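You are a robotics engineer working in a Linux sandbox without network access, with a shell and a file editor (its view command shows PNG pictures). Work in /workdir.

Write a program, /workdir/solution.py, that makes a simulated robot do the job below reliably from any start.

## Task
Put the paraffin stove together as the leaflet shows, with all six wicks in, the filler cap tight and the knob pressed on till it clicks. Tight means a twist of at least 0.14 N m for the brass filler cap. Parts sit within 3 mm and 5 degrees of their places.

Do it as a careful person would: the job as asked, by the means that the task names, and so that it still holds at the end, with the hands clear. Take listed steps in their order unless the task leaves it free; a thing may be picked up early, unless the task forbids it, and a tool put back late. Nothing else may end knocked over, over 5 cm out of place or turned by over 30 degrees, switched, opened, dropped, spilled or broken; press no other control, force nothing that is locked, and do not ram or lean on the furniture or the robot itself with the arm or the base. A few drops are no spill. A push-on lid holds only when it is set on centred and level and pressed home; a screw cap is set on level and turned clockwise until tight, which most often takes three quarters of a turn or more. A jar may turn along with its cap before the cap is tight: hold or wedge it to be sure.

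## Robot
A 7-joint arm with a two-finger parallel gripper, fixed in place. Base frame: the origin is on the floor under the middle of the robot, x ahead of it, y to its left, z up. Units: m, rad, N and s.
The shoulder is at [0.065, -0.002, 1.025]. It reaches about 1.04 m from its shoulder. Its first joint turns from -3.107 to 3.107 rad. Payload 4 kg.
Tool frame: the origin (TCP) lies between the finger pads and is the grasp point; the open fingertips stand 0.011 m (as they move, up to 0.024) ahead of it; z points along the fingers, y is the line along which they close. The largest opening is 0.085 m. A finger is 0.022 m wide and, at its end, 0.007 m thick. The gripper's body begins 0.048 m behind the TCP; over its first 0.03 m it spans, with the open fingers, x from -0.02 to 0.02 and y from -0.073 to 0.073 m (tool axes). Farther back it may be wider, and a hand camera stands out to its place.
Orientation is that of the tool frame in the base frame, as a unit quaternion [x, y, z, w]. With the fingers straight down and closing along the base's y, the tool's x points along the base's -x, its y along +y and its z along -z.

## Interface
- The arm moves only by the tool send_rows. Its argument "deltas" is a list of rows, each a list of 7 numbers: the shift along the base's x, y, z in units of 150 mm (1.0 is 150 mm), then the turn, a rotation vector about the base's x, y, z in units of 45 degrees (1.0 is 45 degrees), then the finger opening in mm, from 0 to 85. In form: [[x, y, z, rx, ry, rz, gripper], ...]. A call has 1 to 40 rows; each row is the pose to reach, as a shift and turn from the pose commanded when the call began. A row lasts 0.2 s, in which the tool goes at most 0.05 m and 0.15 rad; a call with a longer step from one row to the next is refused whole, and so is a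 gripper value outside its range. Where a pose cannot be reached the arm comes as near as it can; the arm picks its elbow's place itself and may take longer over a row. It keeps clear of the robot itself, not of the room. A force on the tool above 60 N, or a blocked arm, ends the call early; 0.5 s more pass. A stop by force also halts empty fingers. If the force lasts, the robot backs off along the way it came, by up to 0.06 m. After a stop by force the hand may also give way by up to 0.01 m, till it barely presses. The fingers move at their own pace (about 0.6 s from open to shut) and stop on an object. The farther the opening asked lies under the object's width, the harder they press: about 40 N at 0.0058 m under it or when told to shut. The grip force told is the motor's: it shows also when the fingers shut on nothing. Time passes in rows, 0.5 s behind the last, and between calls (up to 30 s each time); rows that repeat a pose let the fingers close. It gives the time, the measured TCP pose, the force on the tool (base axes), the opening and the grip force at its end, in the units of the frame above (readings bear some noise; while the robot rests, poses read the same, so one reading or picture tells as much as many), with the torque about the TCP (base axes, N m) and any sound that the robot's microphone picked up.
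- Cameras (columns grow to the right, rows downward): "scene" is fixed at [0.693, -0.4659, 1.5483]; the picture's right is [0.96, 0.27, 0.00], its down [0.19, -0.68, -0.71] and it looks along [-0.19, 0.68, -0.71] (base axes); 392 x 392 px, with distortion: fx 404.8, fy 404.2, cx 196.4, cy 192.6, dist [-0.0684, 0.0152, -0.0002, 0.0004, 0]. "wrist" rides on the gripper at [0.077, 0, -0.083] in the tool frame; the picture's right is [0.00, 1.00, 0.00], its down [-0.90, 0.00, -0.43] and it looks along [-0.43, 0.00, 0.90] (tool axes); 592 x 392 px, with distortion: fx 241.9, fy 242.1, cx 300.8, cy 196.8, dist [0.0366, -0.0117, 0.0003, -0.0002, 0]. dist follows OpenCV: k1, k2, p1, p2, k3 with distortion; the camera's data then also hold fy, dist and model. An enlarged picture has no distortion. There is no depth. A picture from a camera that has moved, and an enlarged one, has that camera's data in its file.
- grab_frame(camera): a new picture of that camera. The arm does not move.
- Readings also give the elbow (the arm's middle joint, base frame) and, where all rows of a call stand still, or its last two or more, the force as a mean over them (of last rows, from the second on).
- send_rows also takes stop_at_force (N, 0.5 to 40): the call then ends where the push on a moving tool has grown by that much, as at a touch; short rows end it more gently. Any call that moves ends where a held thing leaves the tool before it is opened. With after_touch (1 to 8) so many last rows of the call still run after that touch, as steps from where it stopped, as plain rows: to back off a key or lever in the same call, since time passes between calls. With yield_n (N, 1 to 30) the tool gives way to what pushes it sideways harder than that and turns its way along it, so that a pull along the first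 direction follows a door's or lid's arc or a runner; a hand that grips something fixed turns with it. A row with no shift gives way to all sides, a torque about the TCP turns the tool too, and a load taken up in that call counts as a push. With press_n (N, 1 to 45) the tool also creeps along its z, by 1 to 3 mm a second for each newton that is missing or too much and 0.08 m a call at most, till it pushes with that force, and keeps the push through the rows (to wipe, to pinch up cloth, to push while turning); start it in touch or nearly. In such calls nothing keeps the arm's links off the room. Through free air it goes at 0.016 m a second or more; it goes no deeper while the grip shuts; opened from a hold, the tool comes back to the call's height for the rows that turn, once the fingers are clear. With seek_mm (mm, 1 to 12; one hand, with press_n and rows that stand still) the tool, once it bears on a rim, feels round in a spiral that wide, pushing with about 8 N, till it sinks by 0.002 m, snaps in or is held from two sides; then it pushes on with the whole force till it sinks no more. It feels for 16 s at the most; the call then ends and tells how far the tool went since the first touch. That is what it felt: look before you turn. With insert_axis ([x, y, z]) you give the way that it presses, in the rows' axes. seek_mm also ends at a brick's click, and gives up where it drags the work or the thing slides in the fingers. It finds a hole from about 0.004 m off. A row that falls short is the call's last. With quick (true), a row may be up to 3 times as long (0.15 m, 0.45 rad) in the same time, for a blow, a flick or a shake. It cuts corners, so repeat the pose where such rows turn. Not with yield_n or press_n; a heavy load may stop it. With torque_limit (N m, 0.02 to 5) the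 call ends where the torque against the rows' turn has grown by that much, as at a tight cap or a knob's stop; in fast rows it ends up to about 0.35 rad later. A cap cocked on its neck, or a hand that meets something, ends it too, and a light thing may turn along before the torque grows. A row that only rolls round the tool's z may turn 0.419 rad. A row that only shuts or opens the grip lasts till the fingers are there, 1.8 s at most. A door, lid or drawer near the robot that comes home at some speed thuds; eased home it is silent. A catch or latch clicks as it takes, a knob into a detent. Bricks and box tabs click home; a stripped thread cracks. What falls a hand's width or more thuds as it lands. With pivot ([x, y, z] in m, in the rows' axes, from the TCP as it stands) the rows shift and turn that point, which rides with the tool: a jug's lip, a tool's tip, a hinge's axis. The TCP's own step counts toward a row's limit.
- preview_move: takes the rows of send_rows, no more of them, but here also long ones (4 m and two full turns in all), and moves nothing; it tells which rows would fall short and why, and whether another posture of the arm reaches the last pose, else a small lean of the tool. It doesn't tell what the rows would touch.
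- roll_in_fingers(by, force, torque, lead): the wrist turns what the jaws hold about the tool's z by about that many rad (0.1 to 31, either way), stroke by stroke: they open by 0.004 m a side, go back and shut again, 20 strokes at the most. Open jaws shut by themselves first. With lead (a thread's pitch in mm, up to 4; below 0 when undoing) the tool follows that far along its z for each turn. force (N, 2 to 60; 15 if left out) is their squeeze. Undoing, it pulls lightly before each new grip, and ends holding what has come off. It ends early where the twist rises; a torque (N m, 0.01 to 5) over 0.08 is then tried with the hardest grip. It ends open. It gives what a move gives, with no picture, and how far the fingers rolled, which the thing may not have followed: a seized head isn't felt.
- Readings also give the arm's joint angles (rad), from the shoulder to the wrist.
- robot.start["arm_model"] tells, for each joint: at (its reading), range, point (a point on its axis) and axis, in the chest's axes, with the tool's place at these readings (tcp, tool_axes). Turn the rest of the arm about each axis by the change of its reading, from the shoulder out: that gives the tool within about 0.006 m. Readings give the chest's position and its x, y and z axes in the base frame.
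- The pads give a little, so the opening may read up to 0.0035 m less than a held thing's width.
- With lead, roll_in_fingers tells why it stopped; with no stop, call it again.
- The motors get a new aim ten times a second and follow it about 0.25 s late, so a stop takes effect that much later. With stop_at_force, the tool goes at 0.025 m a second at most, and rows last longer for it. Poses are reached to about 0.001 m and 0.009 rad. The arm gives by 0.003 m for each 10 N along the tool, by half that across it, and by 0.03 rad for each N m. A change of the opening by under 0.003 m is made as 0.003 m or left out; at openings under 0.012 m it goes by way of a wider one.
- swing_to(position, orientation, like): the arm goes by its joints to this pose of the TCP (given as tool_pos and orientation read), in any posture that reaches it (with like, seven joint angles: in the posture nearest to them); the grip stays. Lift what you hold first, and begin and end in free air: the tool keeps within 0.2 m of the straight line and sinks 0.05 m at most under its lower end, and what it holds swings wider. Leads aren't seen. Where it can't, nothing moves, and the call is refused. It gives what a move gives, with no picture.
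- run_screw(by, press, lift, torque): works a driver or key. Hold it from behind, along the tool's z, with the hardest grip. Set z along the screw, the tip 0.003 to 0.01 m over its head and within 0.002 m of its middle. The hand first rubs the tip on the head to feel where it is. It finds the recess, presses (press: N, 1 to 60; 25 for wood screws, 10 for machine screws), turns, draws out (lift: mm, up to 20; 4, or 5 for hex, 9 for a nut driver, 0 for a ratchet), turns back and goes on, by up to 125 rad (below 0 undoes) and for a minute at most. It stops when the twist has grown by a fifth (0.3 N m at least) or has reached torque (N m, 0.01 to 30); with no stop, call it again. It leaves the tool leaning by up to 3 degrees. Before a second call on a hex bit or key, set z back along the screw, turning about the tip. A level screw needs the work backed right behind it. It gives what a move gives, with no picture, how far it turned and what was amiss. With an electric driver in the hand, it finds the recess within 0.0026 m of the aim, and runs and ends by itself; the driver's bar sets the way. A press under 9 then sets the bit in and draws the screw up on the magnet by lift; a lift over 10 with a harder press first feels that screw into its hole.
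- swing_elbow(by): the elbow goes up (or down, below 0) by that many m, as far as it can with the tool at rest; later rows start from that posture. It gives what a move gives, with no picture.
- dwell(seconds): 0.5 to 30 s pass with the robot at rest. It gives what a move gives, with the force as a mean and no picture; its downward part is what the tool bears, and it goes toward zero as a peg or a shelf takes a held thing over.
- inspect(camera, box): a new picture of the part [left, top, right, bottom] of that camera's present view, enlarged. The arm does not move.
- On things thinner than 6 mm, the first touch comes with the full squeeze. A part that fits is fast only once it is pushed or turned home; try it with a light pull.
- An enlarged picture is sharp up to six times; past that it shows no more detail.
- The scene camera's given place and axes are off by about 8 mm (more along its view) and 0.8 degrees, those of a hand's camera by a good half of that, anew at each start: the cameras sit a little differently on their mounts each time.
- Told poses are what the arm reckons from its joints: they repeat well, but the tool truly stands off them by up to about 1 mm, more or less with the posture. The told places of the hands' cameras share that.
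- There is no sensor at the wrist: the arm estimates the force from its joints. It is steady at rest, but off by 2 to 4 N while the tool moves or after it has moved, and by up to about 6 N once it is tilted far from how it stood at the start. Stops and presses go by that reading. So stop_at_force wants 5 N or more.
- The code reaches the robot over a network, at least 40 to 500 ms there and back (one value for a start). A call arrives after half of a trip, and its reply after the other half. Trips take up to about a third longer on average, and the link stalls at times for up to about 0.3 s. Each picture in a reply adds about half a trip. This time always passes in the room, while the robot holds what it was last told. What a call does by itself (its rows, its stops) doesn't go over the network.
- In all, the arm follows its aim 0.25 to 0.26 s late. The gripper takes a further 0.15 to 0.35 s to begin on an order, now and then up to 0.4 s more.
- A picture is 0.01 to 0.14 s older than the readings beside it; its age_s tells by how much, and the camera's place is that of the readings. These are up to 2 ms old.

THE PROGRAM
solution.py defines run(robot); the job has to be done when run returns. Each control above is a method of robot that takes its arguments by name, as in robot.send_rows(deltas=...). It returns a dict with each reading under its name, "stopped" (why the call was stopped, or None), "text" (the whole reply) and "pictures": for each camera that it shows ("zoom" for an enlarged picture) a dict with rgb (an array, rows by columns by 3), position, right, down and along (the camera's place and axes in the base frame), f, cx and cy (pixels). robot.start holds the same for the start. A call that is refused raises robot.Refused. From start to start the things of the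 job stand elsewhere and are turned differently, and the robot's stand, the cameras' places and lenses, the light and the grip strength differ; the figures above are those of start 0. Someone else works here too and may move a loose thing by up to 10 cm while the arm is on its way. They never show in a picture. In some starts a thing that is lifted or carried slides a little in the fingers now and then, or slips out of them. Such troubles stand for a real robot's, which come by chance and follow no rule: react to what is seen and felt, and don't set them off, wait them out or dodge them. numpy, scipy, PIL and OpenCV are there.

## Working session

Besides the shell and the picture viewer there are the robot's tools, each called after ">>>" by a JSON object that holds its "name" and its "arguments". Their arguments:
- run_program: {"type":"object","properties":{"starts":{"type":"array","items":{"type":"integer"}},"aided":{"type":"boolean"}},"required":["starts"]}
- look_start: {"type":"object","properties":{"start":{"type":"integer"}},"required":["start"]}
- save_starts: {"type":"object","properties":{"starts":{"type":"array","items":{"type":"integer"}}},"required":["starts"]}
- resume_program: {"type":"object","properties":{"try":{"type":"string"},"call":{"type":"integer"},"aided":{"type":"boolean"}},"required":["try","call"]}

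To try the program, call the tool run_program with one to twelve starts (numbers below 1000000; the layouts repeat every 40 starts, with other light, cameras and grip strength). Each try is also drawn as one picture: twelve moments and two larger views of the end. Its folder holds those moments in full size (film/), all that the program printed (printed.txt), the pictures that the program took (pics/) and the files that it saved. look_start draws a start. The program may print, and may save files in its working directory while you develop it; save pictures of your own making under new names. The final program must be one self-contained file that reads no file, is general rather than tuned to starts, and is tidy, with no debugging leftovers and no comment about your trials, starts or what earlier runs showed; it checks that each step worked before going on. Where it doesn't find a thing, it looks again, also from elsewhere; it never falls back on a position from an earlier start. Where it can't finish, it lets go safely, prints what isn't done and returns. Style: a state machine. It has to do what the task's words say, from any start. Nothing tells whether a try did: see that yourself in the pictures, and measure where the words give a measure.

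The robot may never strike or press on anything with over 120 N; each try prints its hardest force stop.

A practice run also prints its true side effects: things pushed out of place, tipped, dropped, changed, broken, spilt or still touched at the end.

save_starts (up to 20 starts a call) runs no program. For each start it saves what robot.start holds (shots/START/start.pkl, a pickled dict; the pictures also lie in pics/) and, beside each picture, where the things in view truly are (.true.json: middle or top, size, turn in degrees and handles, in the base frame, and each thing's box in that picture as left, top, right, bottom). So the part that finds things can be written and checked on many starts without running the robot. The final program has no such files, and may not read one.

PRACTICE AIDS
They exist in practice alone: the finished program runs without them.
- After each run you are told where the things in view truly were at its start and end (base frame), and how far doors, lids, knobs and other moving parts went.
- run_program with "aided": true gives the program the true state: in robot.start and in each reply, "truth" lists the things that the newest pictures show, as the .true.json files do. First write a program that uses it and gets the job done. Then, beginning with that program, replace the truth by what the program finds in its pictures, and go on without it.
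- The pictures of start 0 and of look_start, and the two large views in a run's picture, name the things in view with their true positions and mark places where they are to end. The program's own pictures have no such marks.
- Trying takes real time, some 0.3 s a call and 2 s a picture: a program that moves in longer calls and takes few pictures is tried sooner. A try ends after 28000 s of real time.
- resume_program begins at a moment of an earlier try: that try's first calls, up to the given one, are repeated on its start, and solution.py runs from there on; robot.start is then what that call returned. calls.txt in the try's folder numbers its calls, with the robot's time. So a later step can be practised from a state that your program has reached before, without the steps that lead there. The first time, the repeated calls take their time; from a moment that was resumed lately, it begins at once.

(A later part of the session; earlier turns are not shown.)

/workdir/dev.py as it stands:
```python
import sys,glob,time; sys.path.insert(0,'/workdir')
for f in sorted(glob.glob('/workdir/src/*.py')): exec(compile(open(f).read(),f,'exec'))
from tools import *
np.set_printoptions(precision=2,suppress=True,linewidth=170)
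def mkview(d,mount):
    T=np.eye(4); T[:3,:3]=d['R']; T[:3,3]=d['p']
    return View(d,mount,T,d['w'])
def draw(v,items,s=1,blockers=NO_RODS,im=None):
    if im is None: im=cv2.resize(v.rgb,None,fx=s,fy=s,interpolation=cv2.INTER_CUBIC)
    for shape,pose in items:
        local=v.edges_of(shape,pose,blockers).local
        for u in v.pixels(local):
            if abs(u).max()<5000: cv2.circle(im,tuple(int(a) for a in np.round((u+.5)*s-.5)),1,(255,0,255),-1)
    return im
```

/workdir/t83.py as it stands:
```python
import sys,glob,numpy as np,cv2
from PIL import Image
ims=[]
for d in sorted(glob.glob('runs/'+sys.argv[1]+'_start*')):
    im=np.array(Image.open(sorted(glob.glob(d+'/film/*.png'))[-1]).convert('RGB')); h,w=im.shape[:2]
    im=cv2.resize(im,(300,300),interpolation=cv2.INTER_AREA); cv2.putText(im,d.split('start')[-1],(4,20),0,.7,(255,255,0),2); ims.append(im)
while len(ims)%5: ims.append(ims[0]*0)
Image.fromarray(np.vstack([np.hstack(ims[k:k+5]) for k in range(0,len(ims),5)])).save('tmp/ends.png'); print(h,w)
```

>>> {"name": "run_program", "arguments": {"starts": [420,421,422,423,424,425,426,427,428,429]}}

```text
start 420: the program ran to its end; ended at 853 s after 446 calls; force stops 0; side effects: none; picture: runs/047_start420/film.png
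truly, at the start (base frame, m): stove tank middle [0.477, 0.393, 0.79], turned -45.0 degrees; cotton wick middle [0.117, 0.56, 0.772], turned -33.0 degrees; cotton wick middle [0.152, 0.537, 0.772], turned -33.0 degrees; cotton wick middle [0.187, 0.514, 0.772], turned -33.0 degrees; cotton wick middle [0.222, 0.492, 0.772], turned -33.0 degrees; cotton wick middle [0.258, 0.469, 0.772], turned -33.0 degrees; cotton wick middle [0.14, 0.597, 0.772], turned -33.0 degrees; stove leg middle [0.211, 0.551, 0.818], turned -33.0 degrees; stove leg middle [0.246, 0.529, 0.818], turned -33.0 degrees; stove leg middle [0.282, 0.506, 0.818], turned -33.0 degrees; inner burner sleeve middle [0.391, 0.266, 0.77], turned 122.0 degrees; outer burner sleeve middle [0.513, 0.181, 0.775], turned -36.0 degrees; green chimney middle [0.379, 0.566, 0.787], turned -37.0 degrees; black top ring middle [0.707, 0.198, 0.748], turned -45.0 degrees; pan support middle [0.357, 0.794, 0.755], turned -125.0 degrees; brass filler cap middle [0.772, 0.065, 0.748], turned -163.0 degrees
truly, at the end (base frame, m): stove tank middle [0.519, 0.337, 0.79], turned -46.0 degrees; cotton wick middle [0.487, 0.33, 0.822], turned -91.0 degrees; cotton wick middle [0.496, 0.361, 0.822], turned -75.0 degrees; cotton wick middle [0.542, 0.314, 0.822], turned -71.0 degrees; cotton wick middle [0.528, 0.369, 0.822], turned -76.0 degrees; cotton wick middle [0.552, 0.346, 0.822], turned 1.0 degrees; cotton wick middle [0.51, 0.306, 0.822], turned -91.0 degrees; stove leg middle [0.54, 0.258, 0.868], turned -16.0 degrees; stove leg middle [0.44, 0.36, 0.868], turned -120.0 degrees; stove leg middle [0.578, 0.395, 0.868], turned -75.0 degrees; inner burner sleeve middle [0.52, 0.338, 0.855], turned 106.0 degrees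; outer burner sleeve middle [0.52, 0.337, 0.86], turned -21.0 degrees; green chimney middle [0.519, 0.338, 0.872], turned -54.0 degrees; black top ring middle [0.519, 0.338, 0.938], turned -46.0 degrees; pan support middle [0.519, 0.338, 0.941], turned -137.0 degrees; brass filler cap middle [0.459, 0.279, 0.837], turned -100.0 degrees
carry: the part has left the fingers
The stove is complete.

start 421: the program ran to its end; ended at 1261 s after 599 calls; force stops 0; side effects: none; picture: runs/047_start421/film.png
truly, at the start (base frame, m): stove tank middle [0.558, 0.262, 0.79], turned -135.0 degrees; cotton wick middle [0.267, 0.465, 0.772], turned -38.0 degrees; cotton wick middle [0.3, 0.439, 0.772], turned -38.0 degrees; cotton wick middle [0.333, 0.414, 0.772], turned -38.0 degrees; cotton wick middle [0.366, 0.388, 0.772], turned -38.0 degrees; cotton wick middle [0.399, 0.362, 0.772], turned -38.0 degrees; cotton wick middle [0.293, 0.5, 0.772], turned -38.0 degrees; stove leg middle [0.36, 0.449, 0.818], turned -38.0 degrees; stove leg middle [0.393, 0.423, 0.818], turned -38.0 degrees; stove leg middle [0.426, 0.397, 0.818], turned -38.0 degrees; inner burner sleeve middle [0.746, 0.037, 0.77], turned -50.0 degrees; outer burner sleeve middle [0.665, 0.108, 0.775], turned -41.0 degrees; green chimney middle [0.477, 0.493, 0.787], turned -47.0 degrees; black top ring middle [0.856, 0.139, 0.748], turned -43.0 degrees; pan support middle [0.515, 0.694, 0.755], turned -133.0 degrees; brass filler cap middle [0.738, -0.044, 0.748], turned 5.0 degrees
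truly, at the end (base frame, m): stove tank middle [0.557, 0.262, 0.79], turned -137.0 degrees; cotton wick middle [0.526, 0.271, 0.822], turned -62.0 degrees; cotton wick middle [0.581, 0.284, 0.822], turned -63.0 degrees; cotton wick middle [0.589, 0.252, 0.822], turned -48.0 degrees; cotton wick middle [0.564, 0.23, 0.822], turned -32.0 degrees; cotton wick middle [0.55, 0.294, 0.822], turned -63.0 degrees; stove leg middle [0.476, 0.244, 0.868], turned -63.0 degrees; stove leg middle [0.582, 0.34, 0.868], turned -79.0 degrees; stove leg middle [0.613, 0.201, 0.868], turned -51.0 degrees; inner burner sleeve middle [0.557, 0.263, 0.855], turned -20.0 degrees; outer burner sleeve middle [0.558, 0.262, 0.86], turned -16.0 degrees; green chimney middle [0.558, 0.262, 0.872], turned -110.0 degrees; black top ring middle [0.556, 0.261, 0.938], turned -17.0 degrees; pan support middle [0.557, 0.261, 0.941], turned -139.0 degrees; brass filler cap middle [0.5, 0.324, 0.837], turned 18.0 degrees; red wick knob middle [0.532, 0.182, 0.837], turned -58.0 degrees
carry: the part has left the fingers
carry: the part has left the fingers
take_hold: the hand met something
take_hold: the hand met something
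take_hold: the hand met something
carry: the part has left the fingers
The stove is complete.

start 422: the program ran to its end; ended at 760 s after 416 calls; force stops 0; side effects: none; picture: runs/047_start422/film.png
truly, at the start (base frame, m): stove tank middle [0.513, 0.286, 0.79], turned -45.0 degrees; cotton wick middle [0.22, 0.482, 0.772], turned -48.0 degrees; cotton wick middle [0.249, 0.451, 0.772], turned -48.0 degrees; cotton wick middle [0.277, 0.42, 0.772], turned -48.0 degrees; cotton wick middle [0.305, 0.389, 0.772], turned -48.0 degrees; cotton wick middle [0.333, 0.358, 0.772], turned -48.0 degrees; cotton wick middle [0.253, 0.512, 0.772], turned -48.0 degrees; stove leg middle [0.309, 0.45, 0.818], turned -48.0 degrees; stove leg middle [0.338, 0.419, 0.818], turned -48.0 degrees; stove leg middle [0.366, 0.388, 0.818], turned -48.0 degrees; inner burner sleeve middle [0.609, -0.013, 0.77], turned -29.0 degrees; outer burner sleeve middle [0.544, 0.073, 0.775], turned -35.0 degrees; green chimney middle [0.437, 0.472, 0.787], turned -44.0 degrees; black top ring middle [0.762, 0.095, 0.748], turned -43.0 degrees; pan support middle [0.324, 0.643, 0.755], turned 103.0 degrees; brass filler cap middle [0.69, -0.062, 0.748], turned -26.0 degrees
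truly, at the end (base frame, m): stove tank middle [0.512, 0.286, 0.79], turned -45.0 degrees; cotton wick middle [0.48, 0.278, 0.822], turned -91.0 degrees; cotton wick middle [0.488, 0.309, 0.822], turned -76.0 degrees; cotton wick middle [0.535, 0.263, 0.822], turned -76.0 degrees; cotton wick middle [0.521, 0.318, 0.822], turned -76.0 degrees; cotton wick middle [0.543, 0.295, 0.822], turned -75.0 degrees; cotton wick middle [0.503, 0.254, 0.822], turned -91.0 degrees; stove leg middle [0.533, 0.207, 0.868], turned -16.0 degrees; stove leg middle [0.433, 0.308, 0.868], turned -121.0 degrees; stove leg middle [0.571, 0.344, 0.868], turned -90.0 degrees; inner burner sleeve middle [0.512, 0.287, 0.855], turned 0.0 degrees; outer burner sleeve middle [0.512, 0.286, 0.86], turned -4.0 degrees; green chimney middle [0.512, 0.287, 0.872], turned -58.0 degrees; black top ring middle [0.512, 0.287, 0.938], turned -45.0 degrees; pan support middle [0.512, 0.286, 0.941], turned 45.0 degrees; brass filler cap middle [0.452, 0.227, 0.837], turned 3.0 degrees
The stove is complete.

start 423: the program ran to its end; ended at 799 s after 419 calls; force stops 0; side effects: none; picture: runs/047_start423/film.png
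truly, at the start (base frame, m): stove tank middle [0.513, 0.428, 0.79], turned -45.0 degrees; cotton wick middle [0.168, 0.653, 0.772], turned -39.0 degrees; cotton wick middle [0.201, 0.626, 0.772], turned -39.0 degrees; cotton wick middle [0.233, 0.6, 0.772], turned -39.0 degrees; cotton wick middle [0.266, 0.573, 0.772], turned -39.0 degrees; cotton wick middle [0.298, 0.547, 0.772], turned -39.0 degrees; cotton wick middle [0.196, 0.687, 0.772], turned -39.0 degrees; stove leg middle [0.261, 0.634, 0.818], turned -39.0 degrees; stove leg middle [0.293, 0.607, 0.818], turned -39.0 degrees; stove leg middle [0.326, 0.581, 0.818], turned -39.0 degrees; inner burner sleeve middle [0.593, 0.145, 0.77], turned -64.0 degrees; outer burner sleeve middle [0.549, 0.231, 0.775], turned -45.0 degrees; green chimney middle [0.438, 0.616, 0.787], turned -43.0 degrees; black top ring middle [0.718, 0.267, 0.748], turned -44.0 degrees; pan support middle [0.333, 0.758, 0.755], turned -154.0 degrees; brass filler cap middle [0.404, 0.318, 0.748], turned -101.0 degrees
truly, at the end (base frame, m): stove tank middle [0.513, 0.427, 0.79], turned -47.0 degrees; cotton wick middle [0.481, 0.42, 0.822], turned -92.0 degrees; cotton wick middle [0.49, 0.451, 0.822], turned -77.0 degrees; cotton wick middle [0.535, 0.402, 0.822], turned -77.0 degrees; cotton wick middle [0.523, 0.459, 0.822], turned -47.0 degrees; cotton wick middle [0.546, 0.434, 0.822], turned -18.0 degrees; cotton wick middle [0.503, 0.396, 0.822], turned -73.0 degrees; stove leg middle [0.531, 0.347, 0.868], turned -18.0 degrees; stove leg middle [0.435, 0.452, 0.868], turned -148.0 degrees; stove leg middle [0.573, 0.483, 0.868], turned -92.0 degrees; inner burner sleeve middle [0.512, 0.427, 0.855], turned -21.0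 degrees; outer burner sleeve middle [0.513, 0.426, 0.86], turned -16.0 degrees; green chimney middle [0.512, 0.428, 0.872], turned -74.0 degrees; black top ring middle [0.513, 0.427, 0.938], turned -47.0 degrees; pan support middle [0.512, 0.427, 0.941], turned -137.0 degrees; brass filler cap middle [0.451, 0.37, 0.837], turned -72.0 degrees
The stove is complete.

start 424: the program ran to its end; ended at 876 s after 435 calls; force stops 0; side effects: none; picture: runs/047_start424/film.png
truly, at the start (base frame, m): stove tank middle [0.475, 0.335, 0.79], turned -39.0 degrees; cotton wick middle [0.162, 0.533, 0.772], turned -52.0 degrees; cotton wick middle [0.188, 0.5, 0.772], turned -52.0 degrees; cotton wick middle [0.214, 0.467, 0.772], turned -52.0 degrees; cotton wick middle [0.24, 0.434, 0.772], turned -52.0 degrees; cotton wick middle [0.266, 0.401, 0.772], turned -52.0 degrees; cotton wick middle [0.196, 0.561, 0.772], turned -52.0 degrees; stove leg middle [0.248, 0.494, 0.818], turned -52.0 degrees; stove leg middle [0.274, 0.461, 0.818], turned -52.0 degrees; stove leg middle [0.3, 0.428, 0.818], turned -52.0 degrees; inner burner sleeve middle [0.634, 0.084, 0.77], turned 130.0 degrees; outer burner sleeve middle [0.558, 0.158, 0.775], turned -43.0 degrees; green chimney middle [0.391, 0.576, 0.787], turned -32.0 degrees; black top ring middle [0.785, 0.142, 0.748], turned 46.0 degrees; pan support middle [0.279, 0.7, 0.755], turned -42.0 degrees; brass filler cap middle [0.681, 0.002, 0.748], turned -8.0 degrees
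truly, at the end (base frame, m): stove tank middle [0.477, 0.334, 0.79], turned -41.0 degrees; cotton wick middle [0.446, 0.324, 0.822], turned -100.0 degrees; cotton wick middle [0.451, 0.356, 0.822], turned -55.0 degrees; cotton wick middle [0.501, 0.312, 0.822], turned -86.0 degrees; cotton wick middle [0.482, 0.367, 0.822], turned -71.0 degrees; cotton wick middle [0.508, 0.345, 0.822], turned -26.0 degrees; cotton wick middle [0.47, 0.302, 0.822], turned -101.0 degrees; stove leg middle [0.503, 0.256, 0.868], turned -10.0 degrees; stove leg middle [0.396, 0.35, 0.868], turned -115.0 degrees; stove leg middle [0.53, 0.396, 0.868], turned -85.0 degrees; inner burner sleeve middle [0.477, 0.335, 0.855], turned 149.0 degrees; outer burner sleeve middle [0.476, 0.334, 0.86], turned -23.0 degrees; green chimney middle [0.477, 0.334, 0.872], turned -44.0 degrees; black top ring middle [0.476, 0.334, 0.938], turned 79.0 degrees; pan support middle [0.476, 0.335, 0.941], turned -40.0 degrees; brass filler cap middle [0.422, 0.271, 0.837], turned 28.0 degrees
let_go: the wick is not seen on its seat
The stove is complete.

start 425: the program ran to its end; ended at 776 s after 415 calls; force stops 0; side effects: none; picture: runs/047_start425/film.png
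truly, at the start (base frame, m): stove tank middle [0.407, 0.322, 0.79], turned -45.0 degrees; cotton wick middle [0.093, 0.485, 0.772], turned -59.0 degrees; cotton wick middle [0.115, 0.449, 0.772], turned -59.0 degrees; cotton wick middle [0.136, 0.413, 0.772], turned -59.0 degrees; cotton wick middle [0.158, 0.377, 0.772], turned -59.0 degrees; cotton wick middle [0.18, 0.341, 0.772], turned -59.0 degrees; cotton wick middle [0.13, 0.508, 0.772], turned -59.0 degrees; stove leg middle [0.174, 0.436, 0.818], turned -59.0 degrees; stove leg middle [0.196, 0.4, 0.818], turned -59.0 degrees; stove leg middle [0.217, 0.364, 0.818], turned -59.0 degrees; inner burner sleeve middle [0.477, 0.038, 0.77], turned -42.0 degrees; outer burner sleeve middle [0.443, 0.125, 0.775], turned -45.0 degrees; green chimney middle [0.32, 0.501, 0.787], turned 35.0 degrees; black top ring middle [0.646, 0.112, 0.748], turned -44.0 degrees; pan support middle [0.216, 0.647, 0.755], turned -158.0 degrees; brass filler cap middle [0.603, -0.063, 0.748], turned 40.0 degrees
truly, at the end (base frame, m): stove tank middle [0.411, 0.314, 0.79], turned -52.0 degrees; cotton wick middle [0.379, 0.309, 0.822], turned -82.0 degrees; cotton wick middle [0.424, 0.344, 0.822], turned -8.0 degrees; cotton wick middle [0.444, 0.318, 0.822], turned -22.0 degrees; cotton wick middle [0.399, 0.283, 0.822], turned -97.0 degrees; stove leg middle [0.423, 0.233, 0.868], turned -52.0 degrees; stove leg middle [0.336, 0.345, 0.868], turned -142.0 degrees; stove leg middle [0.476, 0.364, 0.868], turned -112.0 degrees; inner burner sleeve middle [0.411, 0.313, 0.855], turned -4.0 degrees; outer burner sleeve middle [0.411, 0.314, 0.86], turned -36.0 degrees; green chimney middle [0.412, 0.314, 0.872], turned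 13.0 degrees; black top ring middle [0.412, 0.313, 0.938], turned -52.0 degrees; pan support middle [0.412, 0.313, 0.941], turned 127.0 degrees; brass filler cap middle [0.345, 0.262, 0.837], turned 80.0 degrees; red wick knob middle [0.489, 0.282, 0.837], turned -21.0 degrees; leaflet middle [0.583, 0.502, 0.873], turned -44.0 degrees
The stove is complete.

start 426: the program ran to its end; ended at 774 s after 439 calls; force stops 0; side effects: none; picture: runs/047_start426/film.png
truly, at the start (base frame, m): stove tank middle [0.477, 0.463, 0.79], turned -45.0 degrees; cotton wick middle [0.141, 0.6, 0.772], turned -43.0 degrees; cotton wick middle [0.172, 0.571, 0.772], turned -43.0 degrees; cotton wick middle [0.202, 0.543, 0.772], turned -43.0 degrees; cotton wick middle [0.233, 0.514, 0.772], turned -43.0 degrees; cotton wick middle [0.264, 0.485, 0.772], turned -43.0 degrees; cotton wick middle [0.171, 0.632, 0.772], turned -43.0 degrees; stove leg middle [0.232, 0.575, 0.818], turned -43.0 degrees; stove leg middle [0.263, 0.546, 0.818], turned -43.0 degrees; stove leg middle [0.294, 0.518, 0.818], turned -43.0 degrees; inner burner sleeve middle [0.589, 0.166, 0.77], turned 104.0 degrees; outer burner sleeve middle [0.504, 0.244, 0.775], turned -44.0 degrees; green chimney middle [0.334, 0.633, 0.787], turned 147.0 degrees; black top ring middle [0.719, 0.282, 0.748], turned -46.0 degrees; pan support middle [0.268, 0.849, 0.755], turned -56.0 degrees; brass filler cap middle [0.668, 0.123, 0.748], turned -20.0 degrees
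truly, at the end (base frame, m): stove tank middle [0.421, 0.388, 0.79], turned -46.0 degrees; cotton wick middle [0.389, 0.38, 0.822], turned -61.0 degrees; cotton wick middle [0.43, 0.42, 0.822], turned -46.0 degrees; cotton wick middle [0.453, 0.396, 0.822], turned -16.0 degrees; cotton wick middle [0.411, 0.356, 0.822], turned -76.0 degrees; stove leg middle [0.441, 0.309, 0.868], turned -31.0 degrees; stove leg middle [0.342, 0.411, 0.868], turned -121.0 degrees; stove leg middle [0.48, 0.446, 0.868], turned -76.0 degrees; inner burner sleeve middle [0.421, 0.388, 0.855], turned 134.0 degrees; outer burner sleeve middle [0.422, 0.388, 0.86], turned -28.0 degrees; green chimney middle [0.42, 0.388, 0.872], turned 132.0 degrees; black top ring middle [0.42, 0.389, 0.938], turned -46.0 degrees; pan support middle [0.42, 0.388, 0.941], turned 44.0 degrees; brass filler cap middle [0.361, 0.33, 0.837], turned 11.0 degrees; red wick knob middle [0.502, 0.365, 0.837], turned 66.0 degrees; leaflet middle [0.614, 0.662, 0.873], turned -48.0 degrees
The stove is complete.

start 427: the program ran to its end; ended at 749 s after 413 calls; force stops 0; side effects: none; picture: runs/047_start427/film.png
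truly, at the start (base frame, m): stove tank middle [0.472, 0.41, 0.79], turned -36.0 degrees; cotton wick middle [0.146, 0.54, 0.772], turned -45.0 degrees; cotton wick middle [0.175, 0.511, 0.772], turned -45.0 degrees; cotton wick middle [0.205, 0.481, 0.772], turned -45.0 degrees; cotton wick middle [0.235, 0.451, 0.772], turned -45.0 degrees; cotton wick middle [0.264, 0.421, 0.772], turned -45.0 degrees; cotton wick middle [0.177, 0.571, 0.772], turned -45.0 degrees; stove leg middle [0.236, 0.512, 0.818], turned -45.0 degrees; stove leg middle [0.266, 0.482, 0.818], turned -45.0 degrees; stove leg middle [0.295, 0.453, 0.818], turned -45.0 degrees; inner burner sleeve middle [0.633, -0.013, 0.77], turned 132.0 degrees; outer burner sleeve middle [0.513, 0.195, 0.775], turned -45.0 degrees; green chimney middle [0.338, 0.583, 0.787], turned -115.0 degrees; black top ring middle [0.74, 0.184, 0.748], turned -43.0 degrees; pan support middle [0.238, 0.795, 0.755], turned -21.0 degrees; brass filler cap middle [0.606, 0.061, 0.748], turned 73.0 degrees
truly, at the end (base frame, m): stove tank middle [0.472, 0.409, 0.79], turned -36.0 degrees; cotton wick middle [0.442, 0.396, 0.822], turned -81.0 degrees; cotton wick middle [0.445, 0.429, 0.822], turned -67.0 degrees; cotton wick middle [0.498, 0.389, 0.822], turned -81.0 degrees; cotton wick middle [0.475, 0.442, 0.822], turned -67.0 degrees; cotton wick middle [0.503, 0.422, 0.822], turned -22.0 degrees; cotton wick middle [0.468, 0.376, 0.822], turned -81.0 degrees; stove leg middle [0.505, 0.334, 0.868], turned -21.0 degrees; stove leg middle [0.391, 0.418, 0.868], turned -111.0 degrees; stove leg middle [0.521, 0.475, 0.868], turned -81.0 degrees; inner burner sleeve middle [0.472, 0.41, 0.855], turned 156.0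 degrees; outer burner sleeve middle [0.473, 0.409, 0.86], turned -23.0 degrees; green chimney middle [0.472, 0.41, 0.872], turned -137.0 degrees; black top ring middle [0.472, 0.41, 0.938], turned -37.0 degrees; pan support middle [0.472, 0.409, 0.941], turned -37.0 degrees; brass filler cap middle [0.422, 0.341, 0.837], turned 111.0 degrees
The stove is complete.

start 428: the program ran to its end; ended at 865 s after 419 calls; force stops 0; side effects: none; picture: runs/047_start428/film.png
truly, at the start (base frame, m): stove tank middle [0.437, 0.359, 0.79], turned -46.0 degrees; cotton wick middle [0.067, 0.52, 0.772], turned -48.0 degrees; cotton wick middle [0.095, 0.489, 0.772], turned -48.0 degrees; cotton wick middle [0.123, 0.458, 0.772], turned -48.0 degrees; cotton wick middle [0.151, 0.427, 0.772], turned -48.0 degrees; cotton wick middle [0.179, 0.396, 0.772], turned -48.0 degrees; cotton wick middle [0.099, 0.55, 0.772], turned -48.0 degrees; stove leg middle [0.156, 0.487, 0.818], turned -48.0 degrees; stove leg middle [0.184, 0.456, 0.818], turned -48.0 degrees; stove leg middle [0.212, 0.425, 0.818], turned -48.0 degrees; inner burner sleeve middle [0.53, 0.235, 0.77], turned 90.0 degrees; outer burner sleeve middle [0.478, 0.14, 0.775], turned -40.0 degrees; green chimney middle [0.364, 0.541, 0.787], turned -45.0 degrees; black top ring middle [0.672, 0.163, 0.748], turned -45.0 degrees; pan support middle [0.219, 0.654, 0.755], turned 12.0 degrees; brass filler cap middle [0.625, -0.041, 0.748], turned -46.0 degrees
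truly, at the end (base frame, m): stove tank middle [0.438, 0.356, 0.79], turned -49.0 degrees; cotton wick middle [0.406, 0.349, 0.822], turned -79.0 degrees; cotton wick middle [0.417, 0.381, 0.822], turned -65.0 degrees; cotton wick middle [0.459, 0.33, 0.822], turned -79.0 degrees; cotton wick middle [0.449, 0.387, 0.822], turned 10.0 degrees; cotton wick middle [0.471, 0.362, 0.822], turned -19.0 degrees; cotton wick middle [0.427, 0.324, 0.822], turned -94.0 degrees; stove leg middle [0.454, 0.275, 0.868], turned -50.0 degrees; stove leg middle [0.361, 0.383, 0.868], turned -124.0 degrees; stove leg middle [0.501, 0.409, 0.868], turned -64.0 degrees; inner burner sleeve middle [0.439, 0.356, 0.855], turned 129.0 degrees; outer burner sleeve middle [0.437, 0.356, 0.86], turned -14.0 degrees; green chimney middle [0.437, 0.356, 0.872], turned -48.0 degrees; black top ring middle [0.438, 0.357, 0.938], turned -49.0 degrees; pan support middle [0.437, 0.357, 0.941], turned -49.0 degrees; brass filler cap middle [0.375, 0.301, 0.837], turned -19.0 degrees
The stove is complete.

start 429: the program ran to its end; ended at 786 s after 416 calls; force stops 0; side effects: none; picture: runs/047_start429/film.png
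truly, at the start (base frame, m): stove tank middle [0.583, 0.357, 0.79], turned -45.0 degrees; cotton wick middle [0.277, 0.49, 0.772], turned -40.0 degrees; cotton wick middle [0.309, 0.463, 0.772], turned -40.0 degrees; cotton wick middle [0.341, 0.436, 0.772], turned -40.0 degrees; cotton wick middle [0.373, 0.408, 0.772], turned -40.0 degrees; cotton wick middle [0.405, 0.381, 0.772], turned -40.0 degrees; cotton wick middle [0.306, 0.523, 0.772], turned -40.0 degrees; stove leg middle [0.37, 0.469, 0.818], turned -40.0 degrees; stove leg middle [0.402, 0.442, 0.818], turned -40.0 degrees; stove leg middle [0.434, 0.415, 0.818], turned -40.0 degrees; inner burner sleeve middle [0.693, 0.055, 0.77], turned -74.0 degrees; outer burner sleeve middle [0.615, 0.139, 0.775], turned -51.0 degrees; green chimney middle [0.46, 0.535, 0.787], turned -41.0 degrees; black top ring middle [0.813, 0.163, 0.748], turned -45.0 degrees; pan support middle [0.402, 0.782, 0.755], turned 137.0 degrees; brass filler cap middle [0.75, 0.014, 0.748], turned 157.0 degrees
truly, at the end (base frame, m): stove tank middle [0.587, 0.352, 0.79], turned -50.0 degrees; cotton wick middle [0.554, 0.347, 0.822], turned -80.0 degrees; cotton wick middle [0.566, 0.378, 0.822], turned -65.0 degrees; cotton wick middle [0.608, 0.327, 0.822], turned -96.0 degrees; cotton wick middle [0.598, 0.384, 0.822], turned -95.0 degrees; cotton wick middle [0.619, 0.359, 0.822], turned -21.0 degrees; cotton wick middle [0.576, 0.322, 0.822], turned -50.0 degrees; stove leg middle [0.601, 0.272, 0.868], turned -5.0 degrees; stove leg middle [0.51, 0.381, 0.868], turned -125.0 degrees; stove leg middle [0.65, 0.405, 0.868], turned -95.0 degrees; inner burner sleeve middle [0.587, 0.353, 0.855], turned -36.0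 degrees; outer burner sleeve middle [0.587, 0.353, 0.86], turned -42.0 degrees; green chimney middle [0.588, 0.353, 0.872], turned -61.0 degrees; black top ring middle [0.586, 0.354, 0.938], turned -50.0 degrees; pan support middle [0.586, 0.354, 0.941], turned 129.0 degrees; brass filler cap middle [0.523, 0.299, 0.837], turned -176.0 degrees
The stove is complete.
```

```bash
cd /workdir; cmp solution.py tmp/final_v3.py && echo same; python t83.py 047; python t82.py 047 "{421:(0.557,0.262,-137),425:(0.411,0.314,-52),426:(0.421,0.388,-46),424:(0.477,0.334,-41)}"; python - <<'E'
import numpy as np
from PIL import Image
a=np.array(Image.open('tmp/ends.png')); b=np.array(Image.open('tmp/wicks.png')); Image.fromarray(np.vstack([a,b])).save('tmp/both.png')
E
```

```text
same
400 640
```

View /workdir/tmp/both.png

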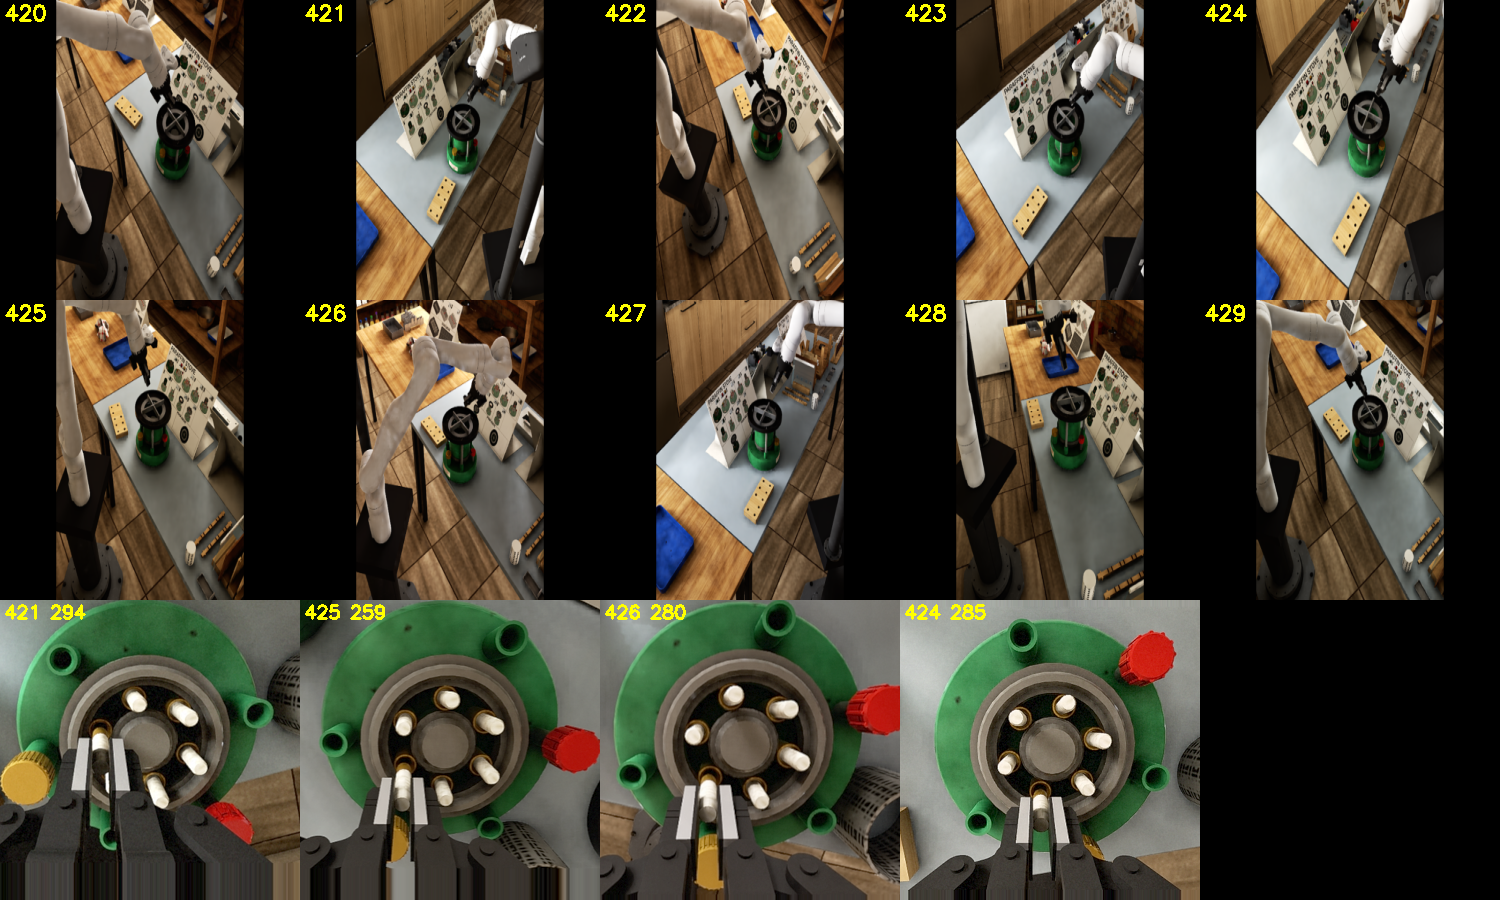

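```bash
cd /workdir && cmp solution.py tmp/final_v3.py && echo same && python3 -m py_compile solution.py && echo compiles && wc -l solution.py && ls -l --time-style=full-iso solution.py && grep -nE "open\(|pickle|truth|np\.load|imread|imwrite|\.save\(" solution.py; ls -d --time-style=full-iso -l */ | tail -20
```

```text
same
compiles
2487 solution.py
-rw-r--r-- 1 agent agent 126385 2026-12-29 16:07:16.074474009 +0000 solution.py
drwxr-xr-x   2 agent agent  4096 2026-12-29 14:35:51.422720318 +0000 exp/
drwxr-xr-x   2 agent agent  4096 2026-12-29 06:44:43.871989782 +0000 pics/
drwxr-xr-x 209 agent agent 12288 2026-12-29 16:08:37.978470330 +0000 runs/
drwxr-xr-x  27 agent agent  4096 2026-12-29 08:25:34.047718076 +0000 shots/
drwxr-xr-x   2 agent agent  4096 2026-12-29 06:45:30.143987704 +0000 src/
drwxr-xr-x   2 agent agent  4096 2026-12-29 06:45:04.215988869 +0000 src_v1/
drwxr-xr-x   2 agent agent  4096 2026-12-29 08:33:31.966099901 +0000 src_v10/
drwxr-xr-x   2 agent agent  4096 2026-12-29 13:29:31.243310410 +0000 src_v11/
drwxr-xr-x   2 agent agent  4096 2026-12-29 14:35:52.208245787 +0000 src_v12/
drwxr-xr-x   2 agent agent  4096 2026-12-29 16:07:16.724479167 +0000 src_v13/
drwxr-xr-x   2 agent agent  4096 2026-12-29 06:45:08.051988697 +0000 src_v2/
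drwxr-xr-x   2 agent agent  4096 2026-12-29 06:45:08.051988697 +0000 src_v3/
drwxr-xr-x   2 agent agent  4096 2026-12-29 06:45:10.999988564 +0000 src_v4/
drwxr-xr-x   2 agent agent  4096 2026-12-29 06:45:14.935988387 +0000 src_v5/
drwxr-xr-x   2 agent agent  4096 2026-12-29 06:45:21.003988115 +0000 src_v6/
drwxr-xr-x   2 agent agent  4096 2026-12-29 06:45:25.743987902 +0000 src_v7/
drwxr-xr-x   2 agent agent  4096 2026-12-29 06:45:28.163987793 +0000 src_v8/
drwxr-xr-x   2 agent agent  4096 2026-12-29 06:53:18.389307552 +0000 src_v9/
drwxr-xr-x   3 agent agent  4096 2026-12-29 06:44:43.853840529 +0000 start0/
drwxr-xr-x   2 agent agent  4096 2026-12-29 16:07:16.718473980 +0000 tmp/
```

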